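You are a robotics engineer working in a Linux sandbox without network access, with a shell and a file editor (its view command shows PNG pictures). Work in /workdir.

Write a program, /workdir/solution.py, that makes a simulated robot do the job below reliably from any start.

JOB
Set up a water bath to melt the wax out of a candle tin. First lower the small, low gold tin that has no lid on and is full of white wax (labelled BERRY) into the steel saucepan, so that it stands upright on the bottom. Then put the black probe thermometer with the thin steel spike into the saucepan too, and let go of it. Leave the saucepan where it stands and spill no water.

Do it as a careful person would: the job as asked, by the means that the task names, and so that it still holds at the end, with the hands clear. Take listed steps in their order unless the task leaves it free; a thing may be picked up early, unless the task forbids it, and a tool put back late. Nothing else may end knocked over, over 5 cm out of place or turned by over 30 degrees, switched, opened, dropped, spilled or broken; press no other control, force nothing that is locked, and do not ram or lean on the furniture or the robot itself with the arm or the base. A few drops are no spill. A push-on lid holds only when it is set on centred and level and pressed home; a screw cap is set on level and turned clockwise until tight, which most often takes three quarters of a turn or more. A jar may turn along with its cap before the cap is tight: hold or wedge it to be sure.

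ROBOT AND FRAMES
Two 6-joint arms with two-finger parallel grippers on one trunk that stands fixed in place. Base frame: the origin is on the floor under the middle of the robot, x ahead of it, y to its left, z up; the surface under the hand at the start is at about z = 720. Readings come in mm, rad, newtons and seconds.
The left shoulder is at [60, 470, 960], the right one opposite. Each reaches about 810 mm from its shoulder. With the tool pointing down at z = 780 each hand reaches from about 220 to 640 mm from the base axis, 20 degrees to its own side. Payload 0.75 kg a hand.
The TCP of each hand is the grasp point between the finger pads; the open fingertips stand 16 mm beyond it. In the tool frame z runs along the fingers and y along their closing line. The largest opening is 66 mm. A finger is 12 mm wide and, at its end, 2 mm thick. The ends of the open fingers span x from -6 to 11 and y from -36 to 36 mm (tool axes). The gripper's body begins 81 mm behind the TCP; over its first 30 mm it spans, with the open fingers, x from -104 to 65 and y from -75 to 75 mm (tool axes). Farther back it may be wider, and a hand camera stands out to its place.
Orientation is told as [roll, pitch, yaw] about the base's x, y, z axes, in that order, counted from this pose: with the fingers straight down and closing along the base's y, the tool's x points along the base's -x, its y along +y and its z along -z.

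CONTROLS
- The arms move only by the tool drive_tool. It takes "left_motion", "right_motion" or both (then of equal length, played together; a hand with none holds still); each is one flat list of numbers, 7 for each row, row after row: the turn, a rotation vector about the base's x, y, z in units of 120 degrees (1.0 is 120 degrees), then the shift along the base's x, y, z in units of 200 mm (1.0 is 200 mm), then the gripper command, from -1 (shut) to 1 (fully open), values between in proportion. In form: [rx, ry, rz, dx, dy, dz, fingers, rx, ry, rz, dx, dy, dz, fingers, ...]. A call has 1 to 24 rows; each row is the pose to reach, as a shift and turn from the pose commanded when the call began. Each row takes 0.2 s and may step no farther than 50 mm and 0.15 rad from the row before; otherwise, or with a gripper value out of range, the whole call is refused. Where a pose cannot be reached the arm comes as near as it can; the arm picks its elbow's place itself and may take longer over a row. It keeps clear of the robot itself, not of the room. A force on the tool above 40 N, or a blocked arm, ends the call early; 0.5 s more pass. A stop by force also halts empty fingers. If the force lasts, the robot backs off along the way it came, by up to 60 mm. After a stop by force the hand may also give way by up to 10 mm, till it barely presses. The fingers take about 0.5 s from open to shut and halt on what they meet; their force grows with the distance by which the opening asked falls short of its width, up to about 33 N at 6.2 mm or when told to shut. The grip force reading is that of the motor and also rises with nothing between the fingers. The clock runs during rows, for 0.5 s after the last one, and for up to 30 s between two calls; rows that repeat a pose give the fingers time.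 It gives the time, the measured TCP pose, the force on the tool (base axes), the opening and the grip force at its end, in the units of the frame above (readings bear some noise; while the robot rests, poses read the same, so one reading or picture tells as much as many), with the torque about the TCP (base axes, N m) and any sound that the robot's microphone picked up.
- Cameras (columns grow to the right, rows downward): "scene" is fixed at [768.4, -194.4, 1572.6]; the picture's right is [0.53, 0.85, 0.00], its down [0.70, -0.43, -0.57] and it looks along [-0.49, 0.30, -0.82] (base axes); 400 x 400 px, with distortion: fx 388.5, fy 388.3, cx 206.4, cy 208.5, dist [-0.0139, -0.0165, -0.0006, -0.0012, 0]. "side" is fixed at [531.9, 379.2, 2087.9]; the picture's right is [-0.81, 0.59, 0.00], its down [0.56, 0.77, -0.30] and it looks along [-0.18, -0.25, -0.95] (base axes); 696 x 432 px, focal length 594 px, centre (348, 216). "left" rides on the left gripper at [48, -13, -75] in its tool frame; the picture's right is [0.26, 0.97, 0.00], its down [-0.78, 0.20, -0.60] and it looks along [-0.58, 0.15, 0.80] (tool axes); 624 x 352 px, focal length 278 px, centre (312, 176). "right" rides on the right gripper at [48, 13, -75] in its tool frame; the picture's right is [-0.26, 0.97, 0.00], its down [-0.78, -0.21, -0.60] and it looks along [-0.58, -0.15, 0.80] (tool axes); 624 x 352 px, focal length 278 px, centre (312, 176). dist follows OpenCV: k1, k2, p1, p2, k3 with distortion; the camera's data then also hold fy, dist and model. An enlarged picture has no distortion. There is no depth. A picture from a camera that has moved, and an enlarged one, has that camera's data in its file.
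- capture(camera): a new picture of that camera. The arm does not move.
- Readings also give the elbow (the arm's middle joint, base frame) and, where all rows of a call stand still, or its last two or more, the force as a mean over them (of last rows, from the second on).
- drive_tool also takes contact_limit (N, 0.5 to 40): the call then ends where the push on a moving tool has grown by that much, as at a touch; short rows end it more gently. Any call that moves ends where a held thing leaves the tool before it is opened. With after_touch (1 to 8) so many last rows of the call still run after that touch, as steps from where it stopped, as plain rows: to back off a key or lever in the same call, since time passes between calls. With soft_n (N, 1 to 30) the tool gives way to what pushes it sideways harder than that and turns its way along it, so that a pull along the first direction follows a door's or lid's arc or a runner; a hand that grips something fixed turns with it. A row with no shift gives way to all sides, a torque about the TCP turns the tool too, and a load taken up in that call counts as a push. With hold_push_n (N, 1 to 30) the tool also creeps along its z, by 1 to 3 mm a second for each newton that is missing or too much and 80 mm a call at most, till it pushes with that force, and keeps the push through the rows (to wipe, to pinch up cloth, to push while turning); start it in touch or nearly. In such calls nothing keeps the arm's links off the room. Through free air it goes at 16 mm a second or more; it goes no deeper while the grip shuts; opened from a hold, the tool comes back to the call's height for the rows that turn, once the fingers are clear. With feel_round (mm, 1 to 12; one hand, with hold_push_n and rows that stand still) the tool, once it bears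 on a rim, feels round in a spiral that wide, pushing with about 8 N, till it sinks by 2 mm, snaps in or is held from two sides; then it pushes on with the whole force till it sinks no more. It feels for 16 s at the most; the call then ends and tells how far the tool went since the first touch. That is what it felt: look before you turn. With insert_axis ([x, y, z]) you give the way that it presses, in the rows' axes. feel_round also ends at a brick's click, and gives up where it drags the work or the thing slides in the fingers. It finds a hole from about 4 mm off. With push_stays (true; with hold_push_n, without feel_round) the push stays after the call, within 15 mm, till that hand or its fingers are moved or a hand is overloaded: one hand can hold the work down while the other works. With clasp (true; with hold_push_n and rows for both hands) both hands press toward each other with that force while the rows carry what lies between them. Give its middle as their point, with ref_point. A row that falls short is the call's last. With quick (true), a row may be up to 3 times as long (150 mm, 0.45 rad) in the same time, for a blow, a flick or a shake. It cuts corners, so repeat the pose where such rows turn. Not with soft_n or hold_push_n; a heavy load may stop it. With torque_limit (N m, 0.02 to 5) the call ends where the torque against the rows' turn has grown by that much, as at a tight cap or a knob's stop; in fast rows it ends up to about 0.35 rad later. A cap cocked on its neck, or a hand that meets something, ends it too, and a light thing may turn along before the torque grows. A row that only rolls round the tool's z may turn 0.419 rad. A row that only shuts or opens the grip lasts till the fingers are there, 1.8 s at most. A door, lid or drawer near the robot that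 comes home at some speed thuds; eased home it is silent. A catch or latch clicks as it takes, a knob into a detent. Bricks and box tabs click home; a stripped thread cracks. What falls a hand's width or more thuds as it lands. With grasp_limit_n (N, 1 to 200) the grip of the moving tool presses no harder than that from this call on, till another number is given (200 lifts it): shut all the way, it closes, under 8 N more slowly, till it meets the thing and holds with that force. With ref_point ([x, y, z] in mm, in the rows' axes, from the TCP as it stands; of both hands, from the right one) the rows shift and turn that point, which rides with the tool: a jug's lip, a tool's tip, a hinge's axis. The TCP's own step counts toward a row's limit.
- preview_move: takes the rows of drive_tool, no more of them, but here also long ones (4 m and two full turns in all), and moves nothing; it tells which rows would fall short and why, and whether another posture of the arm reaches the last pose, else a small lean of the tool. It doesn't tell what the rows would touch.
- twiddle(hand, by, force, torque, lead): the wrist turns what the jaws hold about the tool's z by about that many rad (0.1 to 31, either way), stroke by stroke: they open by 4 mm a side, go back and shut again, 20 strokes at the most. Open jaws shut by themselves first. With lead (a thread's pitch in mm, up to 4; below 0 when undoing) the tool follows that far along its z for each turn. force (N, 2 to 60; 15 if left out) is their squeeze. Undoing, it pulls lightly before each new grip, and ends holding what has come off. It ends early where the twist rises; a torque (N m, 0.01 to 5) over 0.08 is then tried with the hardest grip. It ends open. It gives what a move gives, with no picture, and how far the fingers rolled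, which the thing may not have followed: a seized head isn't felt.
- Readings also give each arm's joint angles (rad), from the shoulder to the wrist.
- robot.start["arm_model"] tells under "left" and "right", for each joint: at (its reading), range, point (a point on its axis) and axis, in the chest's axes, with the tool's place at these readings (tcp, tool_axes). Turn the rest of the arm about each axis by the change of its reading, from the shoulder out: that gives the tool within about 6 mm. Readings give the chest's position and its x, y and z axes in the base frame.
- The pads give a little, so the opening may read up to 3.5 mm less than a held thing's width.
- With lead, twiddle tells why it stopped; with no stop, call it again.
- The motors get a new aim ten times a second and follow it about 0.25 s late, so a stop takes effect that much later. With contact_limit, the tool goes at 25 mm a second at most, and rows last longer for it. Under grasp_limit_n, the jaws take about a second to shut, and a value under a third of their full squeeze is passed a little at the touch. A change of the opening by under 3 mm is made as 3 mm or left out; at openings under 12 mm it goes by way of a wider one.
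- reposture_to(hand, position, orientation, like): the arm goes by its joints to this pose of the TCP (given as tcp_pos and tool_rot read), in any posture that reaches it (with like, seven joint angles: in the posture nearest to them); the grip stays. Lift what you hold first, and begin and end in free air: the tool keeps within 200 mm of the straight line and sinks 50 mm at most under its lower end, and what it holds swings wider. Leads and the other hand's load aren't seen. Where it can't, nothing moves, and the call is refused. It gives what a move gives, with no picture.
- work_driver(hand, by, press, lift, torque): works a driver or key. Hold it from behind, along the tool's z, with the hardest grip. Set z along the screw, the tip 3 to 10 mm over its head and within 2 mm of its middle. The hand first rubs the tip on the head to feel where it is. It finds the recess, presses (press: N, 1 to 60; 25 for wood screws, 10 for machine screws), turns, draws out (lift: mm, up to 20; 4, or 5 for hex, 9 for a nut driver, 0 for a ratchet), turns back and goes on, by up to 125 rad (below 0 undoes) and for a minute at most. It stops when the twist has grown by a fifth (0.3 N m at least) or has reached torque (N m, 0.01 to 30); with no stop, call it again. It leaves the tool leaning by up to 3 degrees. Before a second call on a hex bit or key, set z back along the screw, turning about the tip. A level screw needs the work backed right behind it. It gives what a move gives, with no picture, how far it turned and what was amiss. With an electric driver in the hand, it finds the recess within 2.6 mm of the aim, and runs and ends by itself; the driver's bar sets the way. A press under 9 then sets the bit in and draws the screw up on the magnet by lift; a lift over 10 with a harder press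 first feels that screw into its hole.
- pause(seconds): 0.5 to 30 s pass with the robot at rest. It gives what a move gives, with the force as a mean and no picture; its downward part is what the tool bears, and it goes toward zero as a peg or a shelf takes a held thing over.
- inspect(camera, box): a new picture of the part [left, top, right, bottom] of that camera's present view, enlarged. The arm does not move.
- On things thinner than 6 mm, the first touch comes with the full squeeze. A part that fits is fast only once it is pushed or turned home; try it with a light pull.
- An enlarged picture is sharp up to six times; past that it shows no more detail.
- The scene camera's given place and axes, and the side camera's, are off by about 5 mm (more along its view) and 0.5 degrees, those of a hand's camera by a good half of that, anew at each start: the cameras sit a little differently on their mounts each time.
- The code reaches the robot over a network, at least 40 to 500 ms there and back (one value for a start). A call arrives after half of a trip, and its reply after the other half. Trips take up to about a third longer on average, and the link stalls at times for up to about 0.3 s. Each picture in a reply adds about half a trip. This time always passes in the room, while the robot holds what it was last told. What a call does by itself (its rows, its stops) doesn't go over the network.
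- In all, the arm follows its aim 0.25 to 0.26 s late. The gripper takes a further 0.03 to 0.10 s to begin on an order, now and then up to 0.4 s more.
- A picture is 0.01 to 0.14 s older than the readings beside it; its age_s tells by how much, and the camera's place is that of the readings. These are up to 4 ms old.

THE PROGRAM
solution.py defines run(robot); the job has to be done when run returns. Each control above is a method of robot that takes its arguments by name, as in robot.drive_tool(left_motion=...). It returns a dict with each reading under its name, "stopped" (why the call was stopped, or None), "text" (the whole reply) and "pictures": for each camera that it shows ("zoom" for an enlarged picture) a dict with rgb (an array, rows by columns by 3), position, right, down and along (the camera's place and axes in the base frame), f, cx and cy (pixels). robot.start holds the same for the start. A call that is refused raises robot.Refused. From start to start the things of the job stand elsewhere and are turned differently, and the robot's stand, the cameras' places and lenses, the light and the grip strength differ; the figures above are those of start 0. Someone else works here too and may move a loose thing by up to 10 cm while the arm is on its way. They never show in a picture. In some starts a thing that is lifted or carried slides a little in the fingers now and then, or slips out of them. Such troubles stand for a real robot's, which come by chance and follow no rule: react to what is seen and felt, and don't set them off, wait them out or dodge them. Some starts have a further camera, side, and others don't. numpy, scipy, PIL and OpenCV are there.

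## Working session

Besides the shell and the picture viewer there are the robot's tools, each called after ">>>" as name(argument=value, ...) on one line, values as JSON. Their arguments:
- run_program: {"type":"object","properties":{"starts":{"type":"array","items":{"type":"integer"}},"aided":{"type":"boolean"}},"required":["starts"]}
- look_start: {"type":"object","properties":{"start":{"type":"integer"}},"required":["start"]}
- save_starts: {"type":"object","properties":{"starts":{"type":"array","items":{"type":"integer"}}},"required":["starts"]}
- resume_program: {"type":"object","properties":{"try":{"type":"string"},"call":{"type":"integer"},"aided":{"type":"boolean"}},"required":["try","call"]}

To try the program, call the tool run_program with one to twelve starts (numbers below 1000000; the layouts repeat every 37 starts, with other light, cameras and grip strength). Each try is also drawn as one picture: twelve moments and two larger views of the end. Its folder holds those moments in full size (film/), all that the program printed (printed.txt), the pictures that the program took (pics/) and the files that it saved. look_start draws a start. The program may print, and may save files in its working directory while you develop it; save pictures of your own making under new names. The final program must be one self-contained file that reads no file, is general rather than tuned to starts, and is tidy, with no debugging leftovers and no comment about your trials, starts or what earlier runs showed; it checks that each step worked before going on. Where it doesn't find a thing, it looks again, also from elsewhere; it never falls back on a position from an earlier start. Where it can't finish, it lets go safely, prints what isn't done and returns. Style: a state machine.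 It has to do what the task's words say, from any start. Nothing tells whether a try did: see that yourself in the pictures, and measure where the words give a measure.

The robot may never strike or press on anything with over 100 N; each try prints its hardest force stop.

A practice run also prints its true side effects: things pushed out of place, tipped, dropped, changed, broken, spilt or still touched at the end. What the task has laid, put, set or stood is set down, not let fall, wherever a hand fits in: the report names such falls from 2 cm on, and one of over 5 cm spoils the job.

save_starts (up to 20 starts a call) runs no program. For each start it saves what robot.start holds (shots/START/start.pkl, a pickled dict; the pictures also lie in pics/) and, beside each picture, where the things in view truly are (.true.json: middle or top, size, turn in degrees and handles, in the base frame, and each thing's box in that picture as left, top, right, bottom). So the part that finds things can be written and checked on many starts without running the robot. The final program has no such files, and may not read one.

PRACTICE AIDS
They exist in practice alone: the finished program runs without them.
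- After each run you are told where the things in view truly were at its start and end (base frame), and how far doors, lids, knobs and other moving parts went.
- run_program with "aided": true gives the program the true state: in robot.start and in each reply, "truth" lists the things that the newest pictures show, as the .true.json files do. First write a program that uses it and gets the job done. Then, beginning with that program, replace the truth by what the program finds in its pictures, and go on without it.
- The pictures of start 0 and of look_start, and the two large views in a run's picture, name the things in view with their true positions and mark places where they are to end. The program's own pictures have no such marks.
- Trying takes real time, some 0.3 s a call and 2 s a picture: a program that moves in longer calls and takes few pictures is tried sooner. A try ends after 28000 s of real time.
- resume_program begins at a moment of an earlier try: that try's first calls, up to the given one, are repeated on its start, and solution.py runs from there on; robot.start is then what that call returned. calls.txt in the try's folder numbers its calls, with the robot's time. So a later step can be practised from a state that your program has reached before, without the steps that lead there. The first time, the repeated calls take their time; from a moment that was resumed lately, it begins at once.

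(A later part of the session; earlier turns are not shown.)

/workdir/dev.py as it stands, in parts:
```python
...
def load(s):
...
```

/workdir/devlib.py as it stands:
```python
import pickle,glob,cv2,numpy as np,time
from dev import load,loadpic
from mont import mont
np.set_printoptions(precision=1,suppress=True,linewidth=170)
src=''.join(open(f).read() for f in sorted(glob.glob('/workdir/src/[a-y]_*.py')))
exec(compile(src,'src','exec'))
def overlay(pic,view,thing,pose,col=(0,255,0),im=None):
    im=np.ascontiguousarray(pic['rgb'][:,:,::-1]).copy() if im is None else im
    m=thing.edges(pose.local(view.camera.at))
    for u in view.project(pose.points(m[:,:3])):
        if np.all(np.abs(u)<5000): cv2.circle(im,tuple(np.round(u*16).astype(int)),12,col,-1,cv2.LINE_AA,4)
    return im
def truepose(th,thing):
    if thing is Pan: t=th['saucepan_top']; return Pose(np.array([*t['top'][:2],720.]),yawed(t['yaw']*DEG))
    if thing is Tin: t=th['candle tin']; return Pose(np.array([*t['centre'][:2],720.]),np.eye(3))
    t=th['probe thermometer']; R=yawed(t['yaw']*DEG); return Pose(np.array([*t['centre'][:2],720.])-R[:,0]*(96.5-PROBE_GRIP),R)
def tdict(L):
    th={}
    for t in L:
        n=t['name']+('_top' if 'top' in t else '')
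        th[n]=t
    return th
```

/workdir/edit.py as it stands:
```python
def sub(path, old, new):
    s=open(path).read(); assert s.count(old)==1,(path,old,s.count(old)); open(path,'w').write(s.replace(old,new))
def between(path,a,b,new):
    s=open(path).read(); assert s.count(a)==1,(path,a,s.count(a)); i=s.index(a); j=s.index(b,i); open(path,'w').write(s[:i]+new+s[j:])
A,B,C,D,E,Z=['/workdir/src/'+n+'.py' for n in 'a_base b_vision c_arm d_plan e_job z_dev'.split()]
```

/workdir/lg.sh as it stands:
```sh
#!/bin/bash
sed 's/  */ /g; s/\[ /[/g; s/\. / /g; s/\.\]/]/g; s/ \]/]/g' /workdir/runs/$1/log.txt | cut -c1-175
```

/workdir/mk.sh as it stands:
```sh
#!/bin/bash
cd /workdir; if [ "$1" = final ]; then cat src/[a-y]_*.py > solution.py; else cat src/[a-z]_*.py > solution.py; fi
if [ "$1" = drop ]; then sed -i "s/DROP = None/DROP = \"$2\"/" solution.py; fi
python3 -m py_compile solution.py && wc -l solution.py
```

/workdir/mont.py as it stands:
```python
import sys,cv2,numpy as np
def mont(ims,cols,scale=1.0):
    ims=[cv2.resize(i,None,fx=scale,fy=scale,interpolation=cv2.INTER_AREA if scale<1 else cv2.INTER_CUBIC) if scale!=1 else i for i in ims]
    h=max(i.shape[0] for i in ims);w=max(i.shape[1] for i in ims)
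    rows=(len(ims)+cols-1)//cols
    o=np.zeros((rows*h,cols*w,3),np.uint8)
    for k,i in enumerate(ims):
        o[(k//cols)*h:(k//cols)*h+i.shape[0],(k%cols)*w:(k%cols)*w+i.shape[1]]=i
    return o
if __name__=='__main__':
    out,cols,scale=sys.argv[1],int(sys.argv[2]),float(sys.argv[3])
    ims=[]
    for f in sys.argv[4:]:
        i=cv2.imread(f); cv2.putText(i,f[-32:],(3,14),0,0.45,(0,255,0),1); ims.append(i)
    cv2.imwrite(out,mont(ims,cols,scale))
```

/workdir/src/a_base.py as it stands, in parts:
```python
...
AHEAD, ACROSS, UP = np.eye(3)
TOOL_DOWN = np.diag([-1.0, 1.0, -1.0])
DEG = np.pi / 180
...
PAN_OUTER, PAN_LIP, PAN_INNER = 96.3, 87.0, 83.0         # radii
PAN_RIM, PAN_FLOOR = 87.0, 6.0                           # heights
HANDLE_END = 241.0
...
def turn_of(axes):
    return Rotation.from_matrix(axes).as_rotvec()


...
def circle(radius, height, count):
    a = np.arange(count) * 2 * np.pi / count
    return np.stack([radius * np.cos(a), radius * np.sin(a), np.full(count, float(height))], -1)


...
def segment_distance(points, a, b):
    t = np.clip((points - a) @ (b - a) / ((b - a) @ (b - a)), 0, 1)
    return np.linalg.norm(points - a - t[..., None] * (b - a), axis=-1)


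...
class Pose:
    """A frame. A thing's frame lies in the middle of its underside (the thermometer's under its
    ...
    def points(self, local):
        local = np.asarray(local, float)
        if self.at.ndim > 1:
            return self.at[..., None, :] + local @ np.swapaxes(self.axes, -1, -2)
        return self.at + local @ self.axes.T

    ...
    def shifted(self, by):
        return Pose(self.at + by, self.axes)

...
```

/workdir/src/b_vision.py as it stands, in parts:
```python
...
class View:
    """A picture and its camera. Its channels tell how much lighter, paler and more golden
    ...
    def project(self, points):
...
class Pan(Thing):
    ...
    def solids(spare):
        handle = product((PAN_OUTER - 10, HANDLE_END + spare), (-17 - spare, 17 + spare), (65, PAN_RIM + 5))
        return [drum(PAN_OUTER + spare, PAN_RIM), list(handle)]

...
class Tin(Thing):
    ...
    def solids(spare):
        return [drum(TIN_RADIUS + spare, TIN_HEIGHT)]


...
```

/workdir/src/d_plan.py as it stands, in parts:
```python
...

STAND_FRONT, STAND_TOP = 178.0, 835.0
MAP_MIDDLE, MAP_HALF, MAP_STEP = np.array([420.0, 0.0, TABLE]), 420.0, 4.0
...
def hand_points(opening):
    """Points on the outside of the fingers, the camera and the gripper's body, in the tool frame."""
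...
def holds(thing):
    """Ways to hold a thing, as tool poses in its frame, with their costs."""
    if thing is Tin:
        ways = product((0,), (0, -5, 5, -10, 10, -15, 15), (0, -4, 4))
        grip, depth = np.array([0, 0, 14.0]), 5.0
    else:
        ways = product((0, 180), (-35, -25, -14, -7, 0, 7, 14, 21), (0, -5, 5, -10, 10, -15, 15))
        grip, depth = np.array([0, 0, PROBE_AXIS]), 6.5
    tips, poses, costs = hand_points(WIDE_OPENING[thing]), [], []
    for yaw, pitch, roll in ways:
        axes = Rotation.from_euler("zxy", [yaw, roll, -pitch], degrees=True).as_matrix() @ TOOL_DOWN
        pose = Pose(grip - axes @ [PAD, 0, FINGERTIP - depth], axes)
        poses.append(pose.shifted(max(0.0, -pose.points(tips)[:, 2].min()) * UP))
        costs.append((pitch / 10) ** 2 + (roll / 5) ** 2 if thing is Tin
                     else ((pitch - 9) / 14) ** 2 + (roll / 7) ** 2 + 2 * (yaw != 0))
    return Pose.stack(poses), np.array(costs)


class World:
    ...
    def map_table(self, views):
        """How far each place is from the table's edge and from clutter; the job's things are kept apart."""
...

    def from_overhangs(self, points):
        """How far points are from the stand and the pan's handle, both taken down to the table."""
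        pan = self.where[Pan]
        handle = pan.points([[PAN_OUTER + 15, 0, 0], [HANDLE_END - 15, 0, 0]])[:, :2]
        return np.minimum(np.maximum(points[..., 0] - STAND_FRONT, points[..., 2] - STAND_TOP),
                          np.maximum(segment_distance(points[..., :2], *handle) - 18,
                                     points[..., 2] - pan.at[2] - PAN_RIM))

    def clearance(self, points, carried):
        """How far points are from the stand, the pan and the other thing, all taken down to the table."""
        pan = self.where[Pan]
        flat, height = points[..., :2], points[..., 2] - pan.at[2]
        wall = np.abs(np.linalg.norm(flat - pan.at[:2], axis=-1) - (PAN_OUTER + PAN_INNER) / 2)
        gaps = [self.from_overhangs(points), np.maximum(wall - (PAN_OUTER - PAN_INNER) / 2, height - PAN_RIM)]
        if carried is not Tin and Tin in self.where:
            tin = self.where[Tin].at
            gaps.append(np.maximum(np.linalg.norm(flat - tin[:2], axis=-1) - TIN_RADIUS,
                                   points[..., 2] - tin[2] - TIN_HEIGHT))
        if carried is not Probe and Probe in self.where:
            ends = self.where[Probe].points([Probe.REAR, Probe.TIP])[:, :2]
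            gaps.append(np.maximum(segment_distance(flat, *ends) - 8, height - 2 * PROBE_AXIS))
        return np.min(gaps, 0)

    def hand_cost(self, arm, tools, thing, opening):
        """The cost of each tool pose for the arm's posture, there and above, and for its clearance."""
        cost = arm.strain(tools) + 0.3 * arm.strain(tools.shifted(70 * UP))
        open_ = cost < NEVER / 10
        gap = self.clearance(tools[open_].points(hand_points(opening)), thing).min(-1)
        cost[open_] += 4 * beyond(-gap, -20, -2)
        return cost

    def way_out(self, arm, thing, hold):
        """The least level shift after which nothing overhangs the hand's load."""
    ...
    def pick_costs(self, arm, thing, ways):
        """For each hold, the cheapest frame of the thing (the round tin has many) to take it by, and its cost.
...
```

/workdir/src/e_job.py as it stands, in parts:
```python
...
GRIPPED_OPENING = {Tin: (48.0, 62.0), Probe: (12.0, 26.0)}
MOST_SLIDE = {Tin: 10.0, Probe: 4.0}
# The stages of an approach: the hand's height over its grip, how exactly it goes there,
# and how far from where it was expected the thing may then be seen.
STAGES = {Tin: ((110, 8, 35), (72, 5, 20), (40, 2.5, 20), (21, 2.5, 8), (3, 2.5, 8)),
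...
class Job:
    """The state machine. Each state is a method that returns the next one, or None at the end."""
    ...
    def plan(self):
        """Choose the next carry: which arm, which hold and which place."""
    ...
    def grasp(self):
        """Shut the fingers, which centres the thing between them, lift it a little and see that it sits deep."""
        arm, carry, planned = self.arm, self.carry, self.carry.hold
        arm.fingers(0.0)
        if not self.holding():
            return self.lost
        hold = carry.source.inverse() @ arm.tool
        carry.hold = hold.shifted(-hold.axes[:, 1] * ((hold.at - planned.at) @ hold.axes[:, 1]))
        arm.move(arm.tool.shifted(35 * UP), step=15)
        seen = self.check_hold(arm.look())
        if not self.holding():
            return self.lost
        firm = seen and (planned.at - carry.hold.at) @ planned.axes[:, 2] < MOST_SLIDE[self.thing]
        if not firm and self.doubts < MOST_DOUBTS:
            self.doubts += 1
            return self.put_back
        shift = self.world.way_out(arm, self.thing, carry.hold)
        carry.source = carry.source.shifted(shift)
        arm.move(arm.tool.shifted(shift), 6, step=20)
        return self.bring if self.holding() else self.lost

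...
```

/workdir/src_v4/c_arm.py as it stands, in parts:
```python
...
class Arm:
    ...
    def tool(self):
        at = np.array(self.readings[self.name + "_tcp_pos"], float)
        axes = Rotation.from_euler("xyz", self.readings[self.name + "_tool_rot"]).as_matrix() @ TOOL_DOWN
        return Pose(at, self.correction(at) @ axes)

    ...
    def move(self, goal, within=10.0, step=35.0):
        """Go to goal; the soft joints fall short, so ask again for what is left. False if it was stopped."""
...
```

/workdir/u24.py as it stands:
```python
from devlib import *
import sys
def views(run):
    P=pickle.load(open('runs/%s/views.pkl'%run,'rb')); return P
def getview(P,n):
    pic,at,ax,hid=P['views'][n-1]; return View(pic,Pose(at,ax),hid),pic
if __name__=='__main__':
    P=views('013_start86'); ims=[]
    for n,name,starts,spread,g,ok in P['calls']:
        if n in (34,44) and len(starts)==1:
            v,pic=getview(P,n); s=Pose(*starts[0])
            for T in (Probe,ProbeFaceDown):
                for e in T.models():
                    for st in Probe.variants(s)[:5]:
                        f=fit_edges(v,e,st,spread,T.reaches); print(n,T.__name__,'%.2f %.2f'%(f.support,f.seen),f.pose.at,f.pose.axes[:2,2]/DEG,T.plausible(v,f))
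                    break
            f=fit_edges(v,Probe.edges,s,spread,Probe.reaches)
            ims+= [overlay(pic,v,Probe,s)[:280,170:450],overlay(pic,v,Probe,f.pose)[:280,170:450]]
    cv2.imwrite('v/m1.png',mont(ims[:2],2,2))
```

View /workdir/runs/016_start89/film.png

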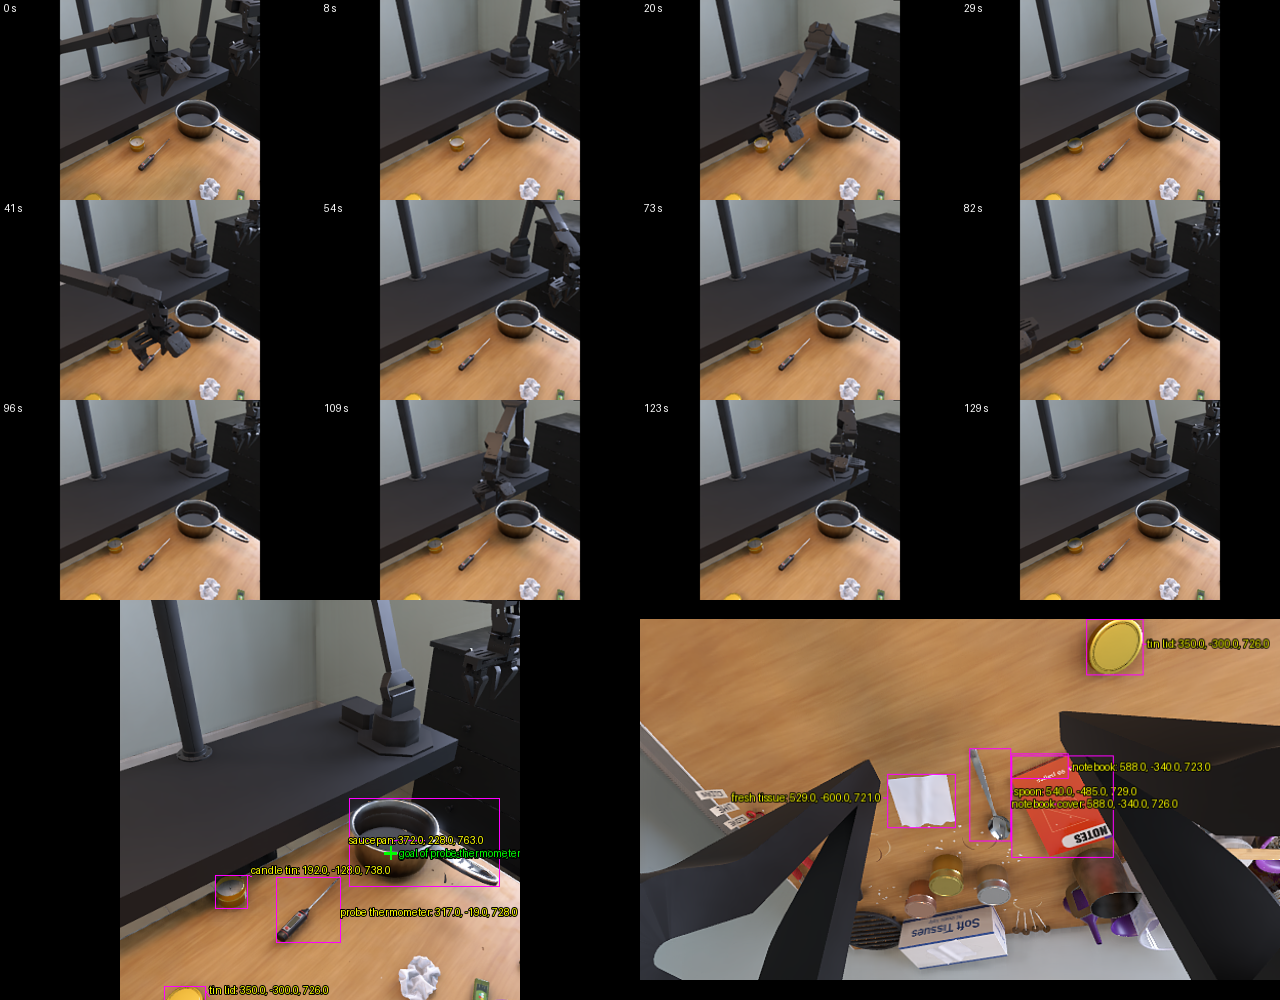

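```bash
cd /workdir && cat u22.py; cat dev.py | head -30; cat > u29.py <<'EOF'
from u24 import *
ims=[]
for run in ('016_start89','016_start95','016_start90','016_start82','016_start84','016_start88'):
    P=views(run); v,pic=getview(P,3)
    im=cv2.resize(np.ascontiguousarray(pic['rgb'][:,:,::-1]),None,fx=2,fy=2,interpolation=cv2.INTER_CUBIC)
    im=(255*(im/255.)**0.6).astype(np.uint8)
    for x,z,col in ((178,835,(0,255,0)),(178,795,(0,0,255)),(178,775,(255,0,0))):
        for u in v.project(np.array([[x,y,z] for y in range(-500,500,25)],float)):
            cv2.circle(im,tuple(np.round((u*2+0.5)*16).astype(int)),20,col,-1,cv2.LINE_AA,4)
    ims.append(im[100:700,:600]); print(run,v.camera.at)
cv2.imwrite('v/m.png',mont(ims,3,0.9))
EOF
python3 u29.py
```

```text
import sys,re
import devlib; from devlib import *
import types
def build(grip):
    g={}; s=re.sub(r'PROBE_GRIP = [\d.]+','PROBE_GRIP = %f'%grip,devlib.src)
    m=types.ModuleType('m%d'%grip); sys.modules[m.__name__]=m; exec(compile(s,'s','exec'),m.__dict__); return m
def one(s):
    d,th=load(s); out='%2d '%s
    for m in M:
        class Rb: start=d
        job=m.Job(Rb); w=job.world
        for T,U in ((m.Pan,Pan),(m.Tin,Tin),(m.Probe,Probe)):
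            p=truepose(th,U); w.where[T]=m.Pose(p.at+(p.axes[:,0]*(m.PROBE_GRIP-PROBE_GRIP) if U is Probe else 0),p.axes)
        w.map_table([m.View(d['pictures'][c],hidden=[x for a in job.arms for x in a.solids()]) for c in job.fixed_cameras])
        out+=' || '
        for T in (m.Tin,m.Probe):
            for k in range(3):
                c=w.plan(T,job.arms)
                if c is None: out+=' NONE'; break
                w.where[T]=c.place
                if T is m.Probe:
                    tool=c.place@c.hold
                    out+=' %s%.1f'%(c.arm.name[0],c.cost)
                    if c.into_pan: out+=' gap %.0f off %.0f hold %s'%(w.clearance(tool.points(m.hand_points(m.NARROW_OPENING[T])),T).min(),abs((c.place.at-w.where[m.Pan].at)@c.place.axes[:,1]),np.round(m.turn_of(c.hold.axes@m.TOOL_DOWN)/DEG).astype(int))
                if c.into_pan: break
    return out
M=[build(g) for g in (42,)]
from multiprocessing import Pool
with Pool(2) as P:
    for o in P.map(one,range(27)): print(o)
import pickle,json,glob,sys,cv2
import numpy as np
def load(s):
    d=pickle.load(open(f'shots/{s}/start.pkl','rb'))
    th={}
    for c in d['pictures']:
        for t in json.load(open(f'shots/{s}/pics/000_{c}.true.json'))['things']:
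            n=t['name']+('_top' if 'top' in t else '')
            if n=='tin lid' and t['size'][0]!=60: n='lid2'
            th[n]=t
    return d,th
def loadpic(f):
    p=json.load(open(f[:-4]+'.json'))
    p={k:(np.array(v) if isinstance(v,list) else v) for k,v in p.items()}
    p['rgb']=cv2.imread(f[:-4]+'.png')[:,:,::-1].copy()
    return p
def proj(p,X):
    X=np.asarray(X,float)-p['position']
    x=X@p['right']/(X@p['along']); y=X@p['down']/(X@p['along'])
    if 'dist' in p:
        k1,k2,p1,p2,k3=p['dist']; r2=x*x+y*y; g=1+k1*r2+k2*r2*r2+k3*r2**3
        x,y=x*g+2*p1*x*y+p2*(r2+2*x*x), y*g+p1*(r2+2*y*y)+2*p2*x*y
    return np.stack([p['f']*x+p['cx'],p.get('fy',p['f'])*y+p['cy']],-1)
def circ(c,r,z,n=90):
    a=np.linspace(0,2*np.pi,n)
    return np.stack([c[0]+r*np.cos(a),c[1]+r*np.sin(a),np.full(n,z)],-1)
def draw(im,uv,col=(0,255,0),k=1):
    cv2.polylines(im,[np.round((uv*k-0.5)*16).astype(np.int32)],False,col,1,cv2.LINE_AA,4)
016_start89 [ 772.4 -354.3 1379.8]
016_start95 [ 604.4 -264.9 1608.3]
016_start90 [ 780.1  -97.7 1564.1]
016_start82 [ 871.1  443.5 1911.2]
016_start84 [ 782.1  607.6 1339.5]
016_start88 [ 705.7 -459.7 1531.6]
```

View /workdir/v/m.png

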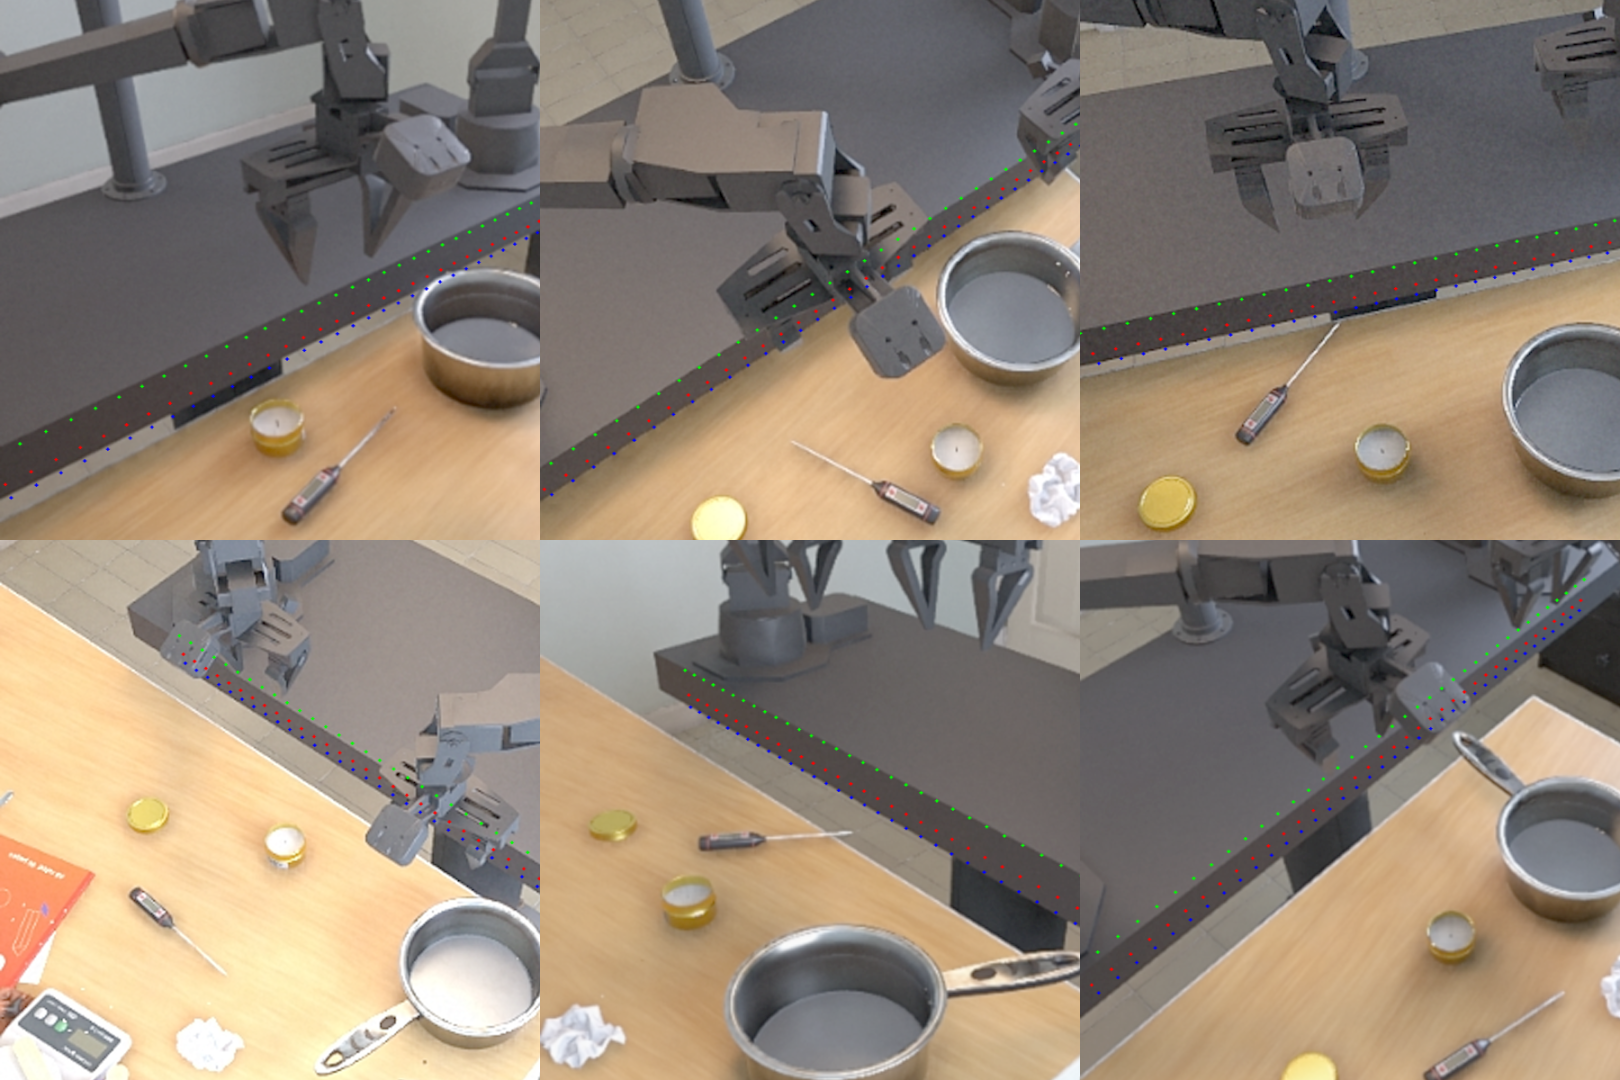

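```bash
cd /workdir && cat > e16.py <<'EOF'
from edit import *
sub(D, "(0, -5, 5, -10, 10, -15, 15), (0, -4, 4))", "(0, -5, 5, -10, 10, -15, 15, -25, 25, -35, 35, -45, 45), (0, -4, 4))")
sub(E, "MOST_SLIDE = {Tin: 10.0, Probe: 4.0}\n", "MOST_SLIDE = {Tin: 10.0, Probe: 4.0}\nHEADROOM = {Tin: 16.0, Probe: 35.0}              # under the stand or the pan's handle\n")
sub(E, """        arm.move(arm.tool.shifted(35 * UP), step=15)
""", """        way_out = self.world.way_out(arm, self.thing, carry.hold)
        arm.move(arm.tool.shifted((HEADROOM[self.thing] if way_out.any() else 35) * UP), step=15)
""")
sub(E, """        shift = self.world.way_out(arm, self.thing, carry.hold)
        carry.source = carry.source.shifted(shift)
        arm.move(arm.tool.shifted(shift), 6, step=20)
""", """        carry.source = carry.source.shifted(way_out)
        arm.move(arm.tool.shifted(way_out), 6, step=20)
""")
EOF
python3 e16.py && ./mk.sh && cat > u30.py <<'EOF'
import sys
from devlib import *
def setup(s):
    d,th=load(s)
    class Rb: start=d
    job=Job(Rb); w=job.world
    for T in (Pan,Tin,Probe): w.where[T]=truepose(th,T)
    w.map_table([View(d['pictures'][c],hidden=[x for a in job.arms for x in a.solids()]) for c in job.fixed_cameras])
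    return job,w
if __name__=='__main__':
    job,w=setup(15); ways,wc=holds(Tin)
    for y in (-300,-200,-128,-50,0,50):
        out='y %4d '%y
        for x in (160,175,190,205,220,240):
            w.where[Tin]=Pose(np.array([x,y,720.]),np.eye(3))
            best=None
            for arm in job.arms:
                p,c=w.pick_costs(arm,Tin,ways); k=(c+wc).argmin()
                if best is None or (c+wc)[k]<best[0]: best=((c+wc)[k],arm.name[0],p[k].yaw/DEG,turn_of(ways[k].axes@TOOL_DOWN)/DEG,w.clearance((p[k]@ways[k]).points(hand_points(66)),Tin).min())
            out+=' | %3d '%x+('%4.1f %s y%4.0f p%3.0f g%2.0f'%(best[0],best[1],best[2],best[3][1],best[4]) if best[0]<1e5 else '      none          ')
        print(out)
    w.where[Tin]=Pose(np.array([186,-127,720.]),np.eye(3)); t=time.time(); c=w.plan(Tin,job.arms); print(time.time()-t,c.cost,c.arm.name,c.source.yaw/DEG,c.hold.at,turn_of(c.hold.axes@TOOL_DOWN)/DEG,c.place.at,c.place.yaw/DEG,c.into_pan)
EOF
python3 u30.py
```

```text
1570 solution.py
y -300  | 160       none           | 175       none           | 190 11.7 r y 180 p-25 g 4 | 205  6.0 r y 180 p-15 g 8 | 220  5.5 r y 165 p-15 g11 | 240  2.0 r y   0 p 10 g14
y -200  | 160       none           | 175       none           | 190 10.7 r y 180 p-25 g 5 | 205  5.7 r y 180 p-15 g 8 | 220  5.3 r y 165 p-15 g11 | 240  2.1 r y   0 p 10 g14
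y -128  | 160       none           | 175       none           | 190 11.3 r y 180 p-25 g 5 | 205  5.6 r y 180 p-15 g 8 | 220  5.2 r y 165 p-15 g11 | 240  2.2 r y   0 p 10 g14
y  -50  | 160       none           | 175       none           | 190 11.1 r y 180 p-25 g 5 | 205  5.6 r y 180 p-15 g 8 | 220  5.2 r y 165 p-15 g11 | 240  2.2 r y   0 p 10 g14
y    0  | 160       none           | 175       none           | 190 11.0 r y 180 p-25 g 5 | 205  5.5 l y 180 p-15 g 8 | 220  5.1 l y-165 p-15 g11 | 240  2.3 l y   0 p 10 g14
y   50  | 160       none           | 175       none           | 190 11.6 l y 180 p-25 g 4 | 205  5.8 l y 180 p-10 g 3 | 220  5.6 l y 165 p-15 g 8 | 240  3.2 l y   0 p  5 g 7Traceback (most recent call last):
  File "/workdir/u30.py", line 22, in <module>
    w.where[Tin]=Pose(np.array([186,-127,720.]),np.eye(3)); t=time.time(); c=w.plan(Tin,job.arms); print(time.time()-t,c.cost,c.arm.name,c.source.yaw/DEG,c.hold.at,turn_of(c.hold.axes@TOOL_DOWN)/DEG,c.place.at,c.place.yaw/DEG,c.into_pan)
                                                                                                                       ^^^^^^
AttributeError: 'NoneType' object has no attribute 'cost'
```

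```bash
cd /workdir && cat > e17.py <<'EOF'
from edit import *
sub(D, "STAND_FRONT, STAND_TOP = 178.0, 835.0", "STAND_FRONT, STAND_UNDERSIDE, STAND_TOP = 178.0, 772.0, 835.0")
between(D, "    def from_overhangs(self, points):", "        pan = self.where[Pan]\n        flat, height", '''    def from_overhangs(self, points, underside=-np.inf):
        """How far points are from the pan's handle, taken down to the table, and the stand, down to underside."""
        pan, height = self.where[Pan], points[..., 2]
        handle = pan.points([[PAN_OUTER + 15, 0, 0], [HANDLE_END - 15, 0, 0]])[:, :2]
        return np.minimum(np.max([points[..., 0] - STAND_FRONT, height - STAND_TOP, underside - height], 0),
                          np.maximum(segment_distance(points[..., :2], *handle) - 18, height - pan.at[2] - PAN_RIM))

    def clearance(self, points, carried, underside=-np.inf):
        """How far points are from the overhangs, and from the pan and the other thing, taken down to the table."""
''')
sub(D, "        gaps = [self.from_overhangs(points), np.maximum(wall - (PAN_OUTER - PAN_INNER) / 2, height - PAN_RIM)]\n",
"""        gaps = [self.from_overhangs(points, underside),
                np.maximum(wall - (PAN_OUTER - PAN_INNER) / 2, height - PAN_RIM)]
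""")
sub(D, "hand_points(opening)), thing).min(-1)", "hand_points(opening)), thing, STAND_UNDERSIDE).min(-1)")
EOF
python3 e17.py && ./mk.sh && sed -i 's/hand_points(66)),Tin)/hand_points(66)),Tin,STAND_UNDERSIDE)/' u30.py && python3 u30.py
```

```text
1570 solution.py
y -300  | 160       none           | 175 22.7 r y   0 p 45 g 8 | 190 10.3 r y 180 p-25 g 8 | 205  6.0 r y 180 p-15 g 8 | 220  5.5 r y 165 p-15 g11 | 240  2.0 r y   0 p 10 g14
y -200  | 160       none           | 175 17.3 r y 180 p-35 g 4 | 190  9.3 r y 180 p-25 g10 | 205  5.7 r y 180 p-15 g 8 | 220  5.3 r y 165 p-15 g11 | 240  2.1 r y   0 p 10 g14
y -128  | 160       none           | 175 17.9 r y 180 p-35 g 4 | 190  9.8 r y 180 p-25 g10 | 205  5.6 r y 180 p-15 g 8 | 220  5.2 r y 165 p-15 g11 | 240  2.2 r y   0 p 10 g14
y  -50  | 160       none           | 175 17.5 r y 180 p-35 g 4 | 190  9.7 r y 180 p-25 g10 | 205  5.6 r y 180 p-15 g 8 | 220  5.2 r y 165 p-15 g11 | 240  2.2 r y   0 p 10 g14
y    0  | 160       none           | 175 17.4 l y 180 p-35 g 4 | 190  9.6 l y 180 p-25 g10 | 205  5.5 l y 180 p-15 g 8 | 220  5.1 l y-165 p-15 g11 | 240  2.3 l y   0 p 10 g14
y   50  | 160       none           | 175 26.2 l y 180 p-45 g 4 | 190 11.6 l y 180 p-25 g 4 | 205  5.8 l y 180 p-10 g 3 | 220  5.6 l y 165 p-15 g 8 | 240  3.2 l y   0 p  5 g 7
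1.0358772277832031 15.013895314197796 right 180.0 [-2.3  0.  26. ] [  0. -25.   0.] [380.  60. 720.] 75.0 False
```

```bash
cd /workdir && ./lg.sh 016_start88 | grep -v "NO sup 0.[0-2]" | awk '/== bring.*left|== view_pan/{n=1} /== approach/{n=0} n>=1' | cut -c1-150 | head -100
```

```text
== view_pan t40 left candle tin cost 2.4 src [303 -17.2 715.7] hold [3 0 25.8] [0 0 0] place [445 78.2 726] -60 skew [0 0 0]
 l t43 cmd [95.3 -394.5 -107.3] [0.8 -0.4 -15] got [95.3 -387.7 -109.6] [0.9 -0.8 -15.3] at [393.2 81 924.7] F [-13 15 -2] op 66.0 
 l t44 cmd [-0 -6.8 2.3] [-0.1 0.4 0.3] got [1.6 -7.1 1.5] [0.1 0.4 0.4] at [394.8 73.9 926.2] F [-14 17 -4] op 66.0 
 fit o017 sauce ok sup 0.79 seen 0.75 [459.7 81.6 722] d [2.7 24.2 2] n [-1.9 -4.5] yaw 170
 fit o017 sauce ok sup 0.79 seen 0.77 [459.7 81.6 722] d [-0.3 3.1 2] n [-1.9 -4.5] yaw -0
== plan t44 left candle tin cost 2.4 src [303 -17.2 715.7] hold [3 0 25.8] [0 0 0] place [445 78.2 726] -60 skew [-4.3 -2.3 0]
== bring t60 left candle tin cost 2.9 src [306.4 -20.5 716.4] hold [2.3 -0.1 26.2] [0.6 0.4 0] place [441 86.1 726] -60 skew [-3.5 -0.6 0]
 l t61 cmd [0 0 77.6] [0 0 0] got [2.2 -5.3 76.7] [-0 -0 0] at [309.4 -29 854.1] F [0 -2 -9] op 57.0 
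 l t63 cmd [132.7 113 0.9] [1.1 0.7 0.3] got [130.2 109.1 7.1] [-0.6 0.5 0.3] at [439.6 80.1 861.2] F [9 -10 -6] op 57.0 
 fit o024 candl ok sup 0.88 seen 0.73 [438.2 81.8 835] d [-0 0.1 0.1] n [0.9 1.1] yaw -60
 fit o024 candl ok sup 0.88 seen 0.73 [438.2 81.8 835] d [0 0 7] n [0.9 1.2] yaw -60
 fit o024 candl ok sup 0.95 seen 0.68 [438.5 81.8 835] d [0.2 0.1 0] n [-3.2 1.9] yaw -59
 fit o024 sauce ok sup 0.89 seen 0.31 [452.5 67 716.8] d [-0.6 1.7 -3.2] n [-3.1 2.9] yaw 170
== set_down t63 left candle tin cost 2.9 src [306.4 -20.5 716.4] hold [2.4 -0.3 26.2] [0.9 0.4 0.1] place [436 92 722.6] -60 skew [-3.5 -0.6 0]
 l t66 cmd [-2.7 9.7 -102.4] [1.1 -0.9 -0.1] got [1.9 7.9 -75.7] [-1.2 -2.3 -0.1] at [441.5 88 785.5] F [1 -3 5] op 57.0 
 l t67 cmd [-4.6 1.8 -26.7] [2.3 1.4 0.2] got [-5.3 6.2 -29.7] [2.4 1.5 0.2] at [436.2 94.2 755.8] F [-13 16 4] op 57.0 
 l t68 cmd [0.8 -4.3 -0.1] [-0.1 -0.2 -0.2] got [0.3 -5 -0.5] [0.2 -0.4 -0.5] at [436.5 89.2 755.3] F [-13 15 3] op 57.0 
 fit o025 candl ok sup 0.99 seen 0.71 [436 91.2 728.6] d [0.4 -0.4 -0.6] n [-1 -0.8] yaw -60
 fit o025 candl ok sup 0.97 seen 0.72 [436 91.2 728.6] d [0.4 -0.4 6.4] n [-1 -0.9] yaw -60
 fit o025 candl ok sup 0.83 seen 0.69 [435.3 91.6 729.5] d [-0.4 0.1 0.3] n [-2.7 1.4] yaw -60
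 l t69 cmd [-0 -0 -3] [0 0 0] got [0.3 -0.1 -2.5] [0 0.2 -0] at [436.8 89.1 752.8] F [-13 16 4] op 57.2 
 l t70 cmd [-0 -0 -3] [0 0 0] got [0.1 -0.2 -1.9] [-0.1 -0.1 0] at [436.9 88.9 750.9] F [-9 9 7] op 57.2 
 l t70 cmd [-0 -0 -3] [0 0 0] got [0.3 -0.3 0] [-0.1 -0.1 0] at [437.2 88.6 750.9] F [-10 11 8] op 57.2 
 l t71 cmd [0 0 2.4] [0 0 0] got [0.1 -0.1 -0.1] [-0 -0 0] at [437.3 88.5 750.8] F [-5 6 7] op 57.2 
== release t71 left candle tin cost 2.9 src [306.4 -20.5 716.4] hold [1.8 0 26.8] [0 0.3 0] place [436 92 722.6] -60 skew [-3.5 -0.6 0]
 l t73 cmd [0 0 0] [0 0 0] got [0.4 -0.7 -0.1] [-0.1 -0.1 0] at [437.7 87.8 750.7] F [-1 1 4] op 66.0 
 l t74 cmd [-1.2 -1 70] [-0 -0 -0] got [-6 6.2 44.1] [2.1 1.9 0.2] at [431.7 94 794.8] F [0 0 -9] op 66.0 
 l t75 cmd [4.8 -7.2 25.9] [-2.1 -1.9 -0.4] got [6.1 -8.2 25.7] [-1.9 -1.8 -0.1] at [437.8 85.8 820.5] F [1 0 -9] op 66.0 
== check_pan t75 left candle tin cost 2.9 src [306.4 -20.5 716.4] hold [1.8 0 26.8] [0 0.3 0] place [436 92 722.6] -60 skew [-3.5 -0.6 0]
 l t76 cmd [0 0 64.5] [0 0 0] got [2.4 -3.6 62.4] [-0.1 -0.1 0] at [440.2 82.2 882.9] F [1 -1 -8] op 66.0 
 l t77 cmd [-25.1 46.3 40.7] [-0.8 1 0] got [-23.5 42 49.6] [-1.3 0.3 -0.2] at [416.7 124.2 932.5] F [14 -16 1] op 66.0 
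 l t78 cmd [-1.6 4.3 -8.9] [0.4 0.6 0.3] got [-2.6 5 -5.8] [0.3 0.6 0] at [414.1 129.2 926.7] F [14 -15 1] op 66.0 
 fit o026 sauce ok sup 0.82 seen 0.77 [451.4 70.6 718.8] d [3.4 -0.6 2.2] n [0.3 -0.7] yaw 170
 fit o026 candl ok sup 0.91 seen 1.00 [439.6 92.8 723.9] d [0.6 -0.9 -1.8] n [-1.1 0.3] yaw 0
== plan t78 left thermometer cost 2.9 src [306.4 -20.5 716.4] hold [1.8 0 26.8] [0 0.3 0] place [436 92 722.6] -60 skew [-3.7 -1.3 0]
 l t82 cmd [-114 340.9 103.4] [0.5 -0.5 60.4] got [-107.9 336.9 116.9] [0.4 -0.5 60.5] at [306.2 466.1 1043.6] F [12 -2 2] op 66.0 
== bring t150 left thermometer cost 10.2 src [240.1 -20.1 713.9] hold [2.5 4.2 22.4] [-15.2 -0.7 -0.3] place [403.9 26.3 793.8] 30 skew [-4 -1 0]
 l t152 cmd [0 0 112.8] [0 0 0] got [0.5 -2.9 111] [0.2 0.1 -0] at [245.4 -21.1 883.2] F [0 -1 -8] op 20.2 
 l t155 cmd [150.4 47.6 31] [-4.7 27.4 50.2] got [150.4 43.4 52.7] [-3.9 26.6 49.7] at [395.8 22.3 935.9] F [-10 10 0] op 20.2 
 fit o043 therm ok sup 0.94 seen 1.00 [387.5 12.1 917.2] d [0 -0 0] n [21.7 14] yaw 30
 fit o043 therm ok sup 0.93 seen 1.00 [387.6 12.1 917] d [0 -0 2.7] n [21.6 13.9] yaw 30
 fit o043 therm ok sup 0.93 seen 1.00 [387.6 12.1 916.8] d [0.1 -0 -0.3] n [21.3 13.8] yaw 30
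 fit o043 sauce ok sup 0.92 seen 0.20 [439.2 69.3 714] d [-13.3 1.2 -5.8] n [2.4 0.3] yaw 170
== set_down t155 left thermometer cost 10.2 src [240.1 -20.1 713.9] hold [2.5 4.2 22.4] [-15.2 -0.5 -0.2] place [403.9 26.3 793.8] 30 skew [-4 -1 0]
 l t158 cmd [17.4 14.2 -113.8] [-0.2 2.8 -0.7] got [13 11.7 -109.7] [-0.7 3.1 -0.7] at [408.8 34 826.2] F [-4 0 5] op 20.2 
 l t159 cmd [4.7 3 -3.1] [0.4 -0.5 -0.2] got [3.3 4.6 -5.6] [0.5 -0.2 -0.1] at [412.1 38.6 820.6] F [-16 10 4] op 20.2 
 l t160 cmd [0.9 -2.4 1] [-0.2 -0.3 -0.1] got [2.6 -1.7 -0.5] [0.1 -0.2 0.1] at [414.7 36.9 820.1] F [-17 12 3] op 20.2 
 fit o044 therm ok sup 0.73 seen 1.00 [405.5 26.7 801.9] d [-0 -0.1 0.1] n [24.4 13.9] yaw 30
 fit o044 therm ok sup 0.74 seen 1.00 [405.4 26.8 801.9] d [-0.1 0 2.9] n [24.4 14] yaw 31
 fit o044 therm ok sup 0.74 seen 1.00 [405.5 26.7 801.6] d [0.1 -0 -0.2] n [24 13.7] yaw 30
 l t161 cmd [-0 -0 -3] [0 0 0] got [0.5 -0.2 -0.2] [-0.1 -0 0.2] at [415.2 36.7 819.9] F [-10 7 4] op 20.2 
 l t162 cmd [-0 -0 -3] [0 0 0] got [0.2 -0.6 -3.3] [-0.2 -0.2 -0.1] at [415.4 36.1 816.6] F [-7 4 5] op 20.2 
 l t162 cmd [-0 -0 -3] [0 0 0] got [0.6 -0.9 -2.2] [-0.3 -0 -0.1] at [416 35.2 814.4] F [-5 2 6] op 20.2 
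 l t163 cmd [-0 -0 -3] [0 0 0] got [0.2 -0.2 -2.4] [-0.1 -0.1 -0.1] at [416.2 35 812] F [-2 -1 6] op 20.2 
 l t164 cmd [-0 -0 -3] [0 0 0] got [0.1 0.1 -3.4] [-0 -0 0] at [416.3 35.1 808.6] F [-2 0 6] op 20.2 
 l t165 cmd [-0 -0 -3] [0 0 0] got [-0.4 0.5 -4.4] [0.1 0.2 -0.1] at [415.9 35.6 804.2] F [-10 6 6] op 20.2 
 l t165 cmd [-0 -0 -3] [0 0 0] got [0.8 -0.6 -1] [-0.1 -0.2 0.3] at [416.7 35 803.2] F [-3 1 9] op 20.2 
 l t166 cmd [-0 -0 -3] [0 0 0] got [0.4 -0.4 -0.1] [-0.2 0.1 0.1] at [417.1 34.6 803.1] F [-5 3 9] op 20.2 
 l t167 cmd [-0 -0 -3] [0 0 0] got [1 -0.5 -0.8] [-0.3 -0.3 0] at [418.1 34.1 802.3] F [-5 4 10] op 20.2 
 l t168 cmd [0 0 2.1] [0 0 0] got [0 -0.1 -0.1] [-0.1 0 0.1] at [418.1 34 802.2] F [-3 1 7] op 20.2 
== release t168 left thermometer cost 10.2 src [240.1 -20.1 713.9] hold [2.5 4.2 22.3] [-15.2 -0.8 -0] place [403.9 26.3 793.8] 30 skew [-4 -1 0]
 l t169 cmd [0 0 0] [0 0 0] got [1.3 1.8 -2.9] [0.4 -0.3 -0.1] at [419.4 35.8 799.3] F [2 -2 5] op 29.3 
 l t171 cmd [17.9 32.8 59.2] [0.1 0.2 0] got [12.9 34.9 30.6] [1.7 1.9 -0.2] at [432.3 70.7 829.9] F [5 -5 -8] op 29.3 
 l t172 cmd [5 -2.1 28.6] [-1.7 -1.9 0.1] got [5 -1 28] [-1.5 -1.9 0.2] at [437.3 69.7 857.9] F [3 -3 -9] op 29.3 
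== check_pan t172 left thermometer cost 10.2 src [240.1 -20.1 713.9] hold [2.5 4.2 22.3] [-15.2 -0.8 -0] place [403.9 26.3 793.8] 30 skew [-4 -1 0]
 l t172 cmd [0 0 27.1] [0 0 0] got [1.1 -1.2 26.3] [0.1 0.2 -0.1] at [438.4 68.5 884.2] F [1 -1 -7] op 66.0 
 l t174 cmd [-55.1 -22.3 38.6] [20.6 -23 2.3] got [-50.8 -24.5 45] [20.4 -23.6 1.4] at [387.6 44 929.2] F [12 -18 -1] op 66.0 
 l t175 cmd [-4.3 2.2 -6.4] [0.1 0.8 1.6] got [-3.4 4.7 -6.1] [1 0.5 1.4] at [384.2 48.7 923.1] F [14 -19 0] op 66.0 
 fit o045 sauce ok sup 0.93 seen 0.75 [461.3 68.7 719.7] d [8.8 0.5 -0] n [-0.2 -0.4] yaw 170
 fit o045 candl ok sup 0.88 seen 1.00 [446.4 92.9 722.5] d [0.8 1.6 -2.8] n [-0.1 -0.2] yaw -0
 fit o045 therm ok sup 0.57 seen 1.00 [413 31 791.3] d [-4.1 8.6 7.5] n [23.4 14.8] yaw 28
 fit o045 therm ok sup 0.58 seen 1.00 [411.2 30.6 795.7] d [-1 0.3 3.7] n [24.1 15.3] yaw 27
== finish t175 left [] cost 10.2 src [240.1 -20.1 713.9] hold [2.5 4.2 22.3] [-15.2 -0.8 -0] place [403.9 26.3 793.8] 30 skew [-4.4 -1.2 0]
 l t179 cmd [-84.1 421.4 107] [9.9 11 -32.9] got [-80.7 413.2 125.5] [5.4 5.3 -33] at [303.5 461.9 1048.6] F [12 -1 3] op 66.0 
```

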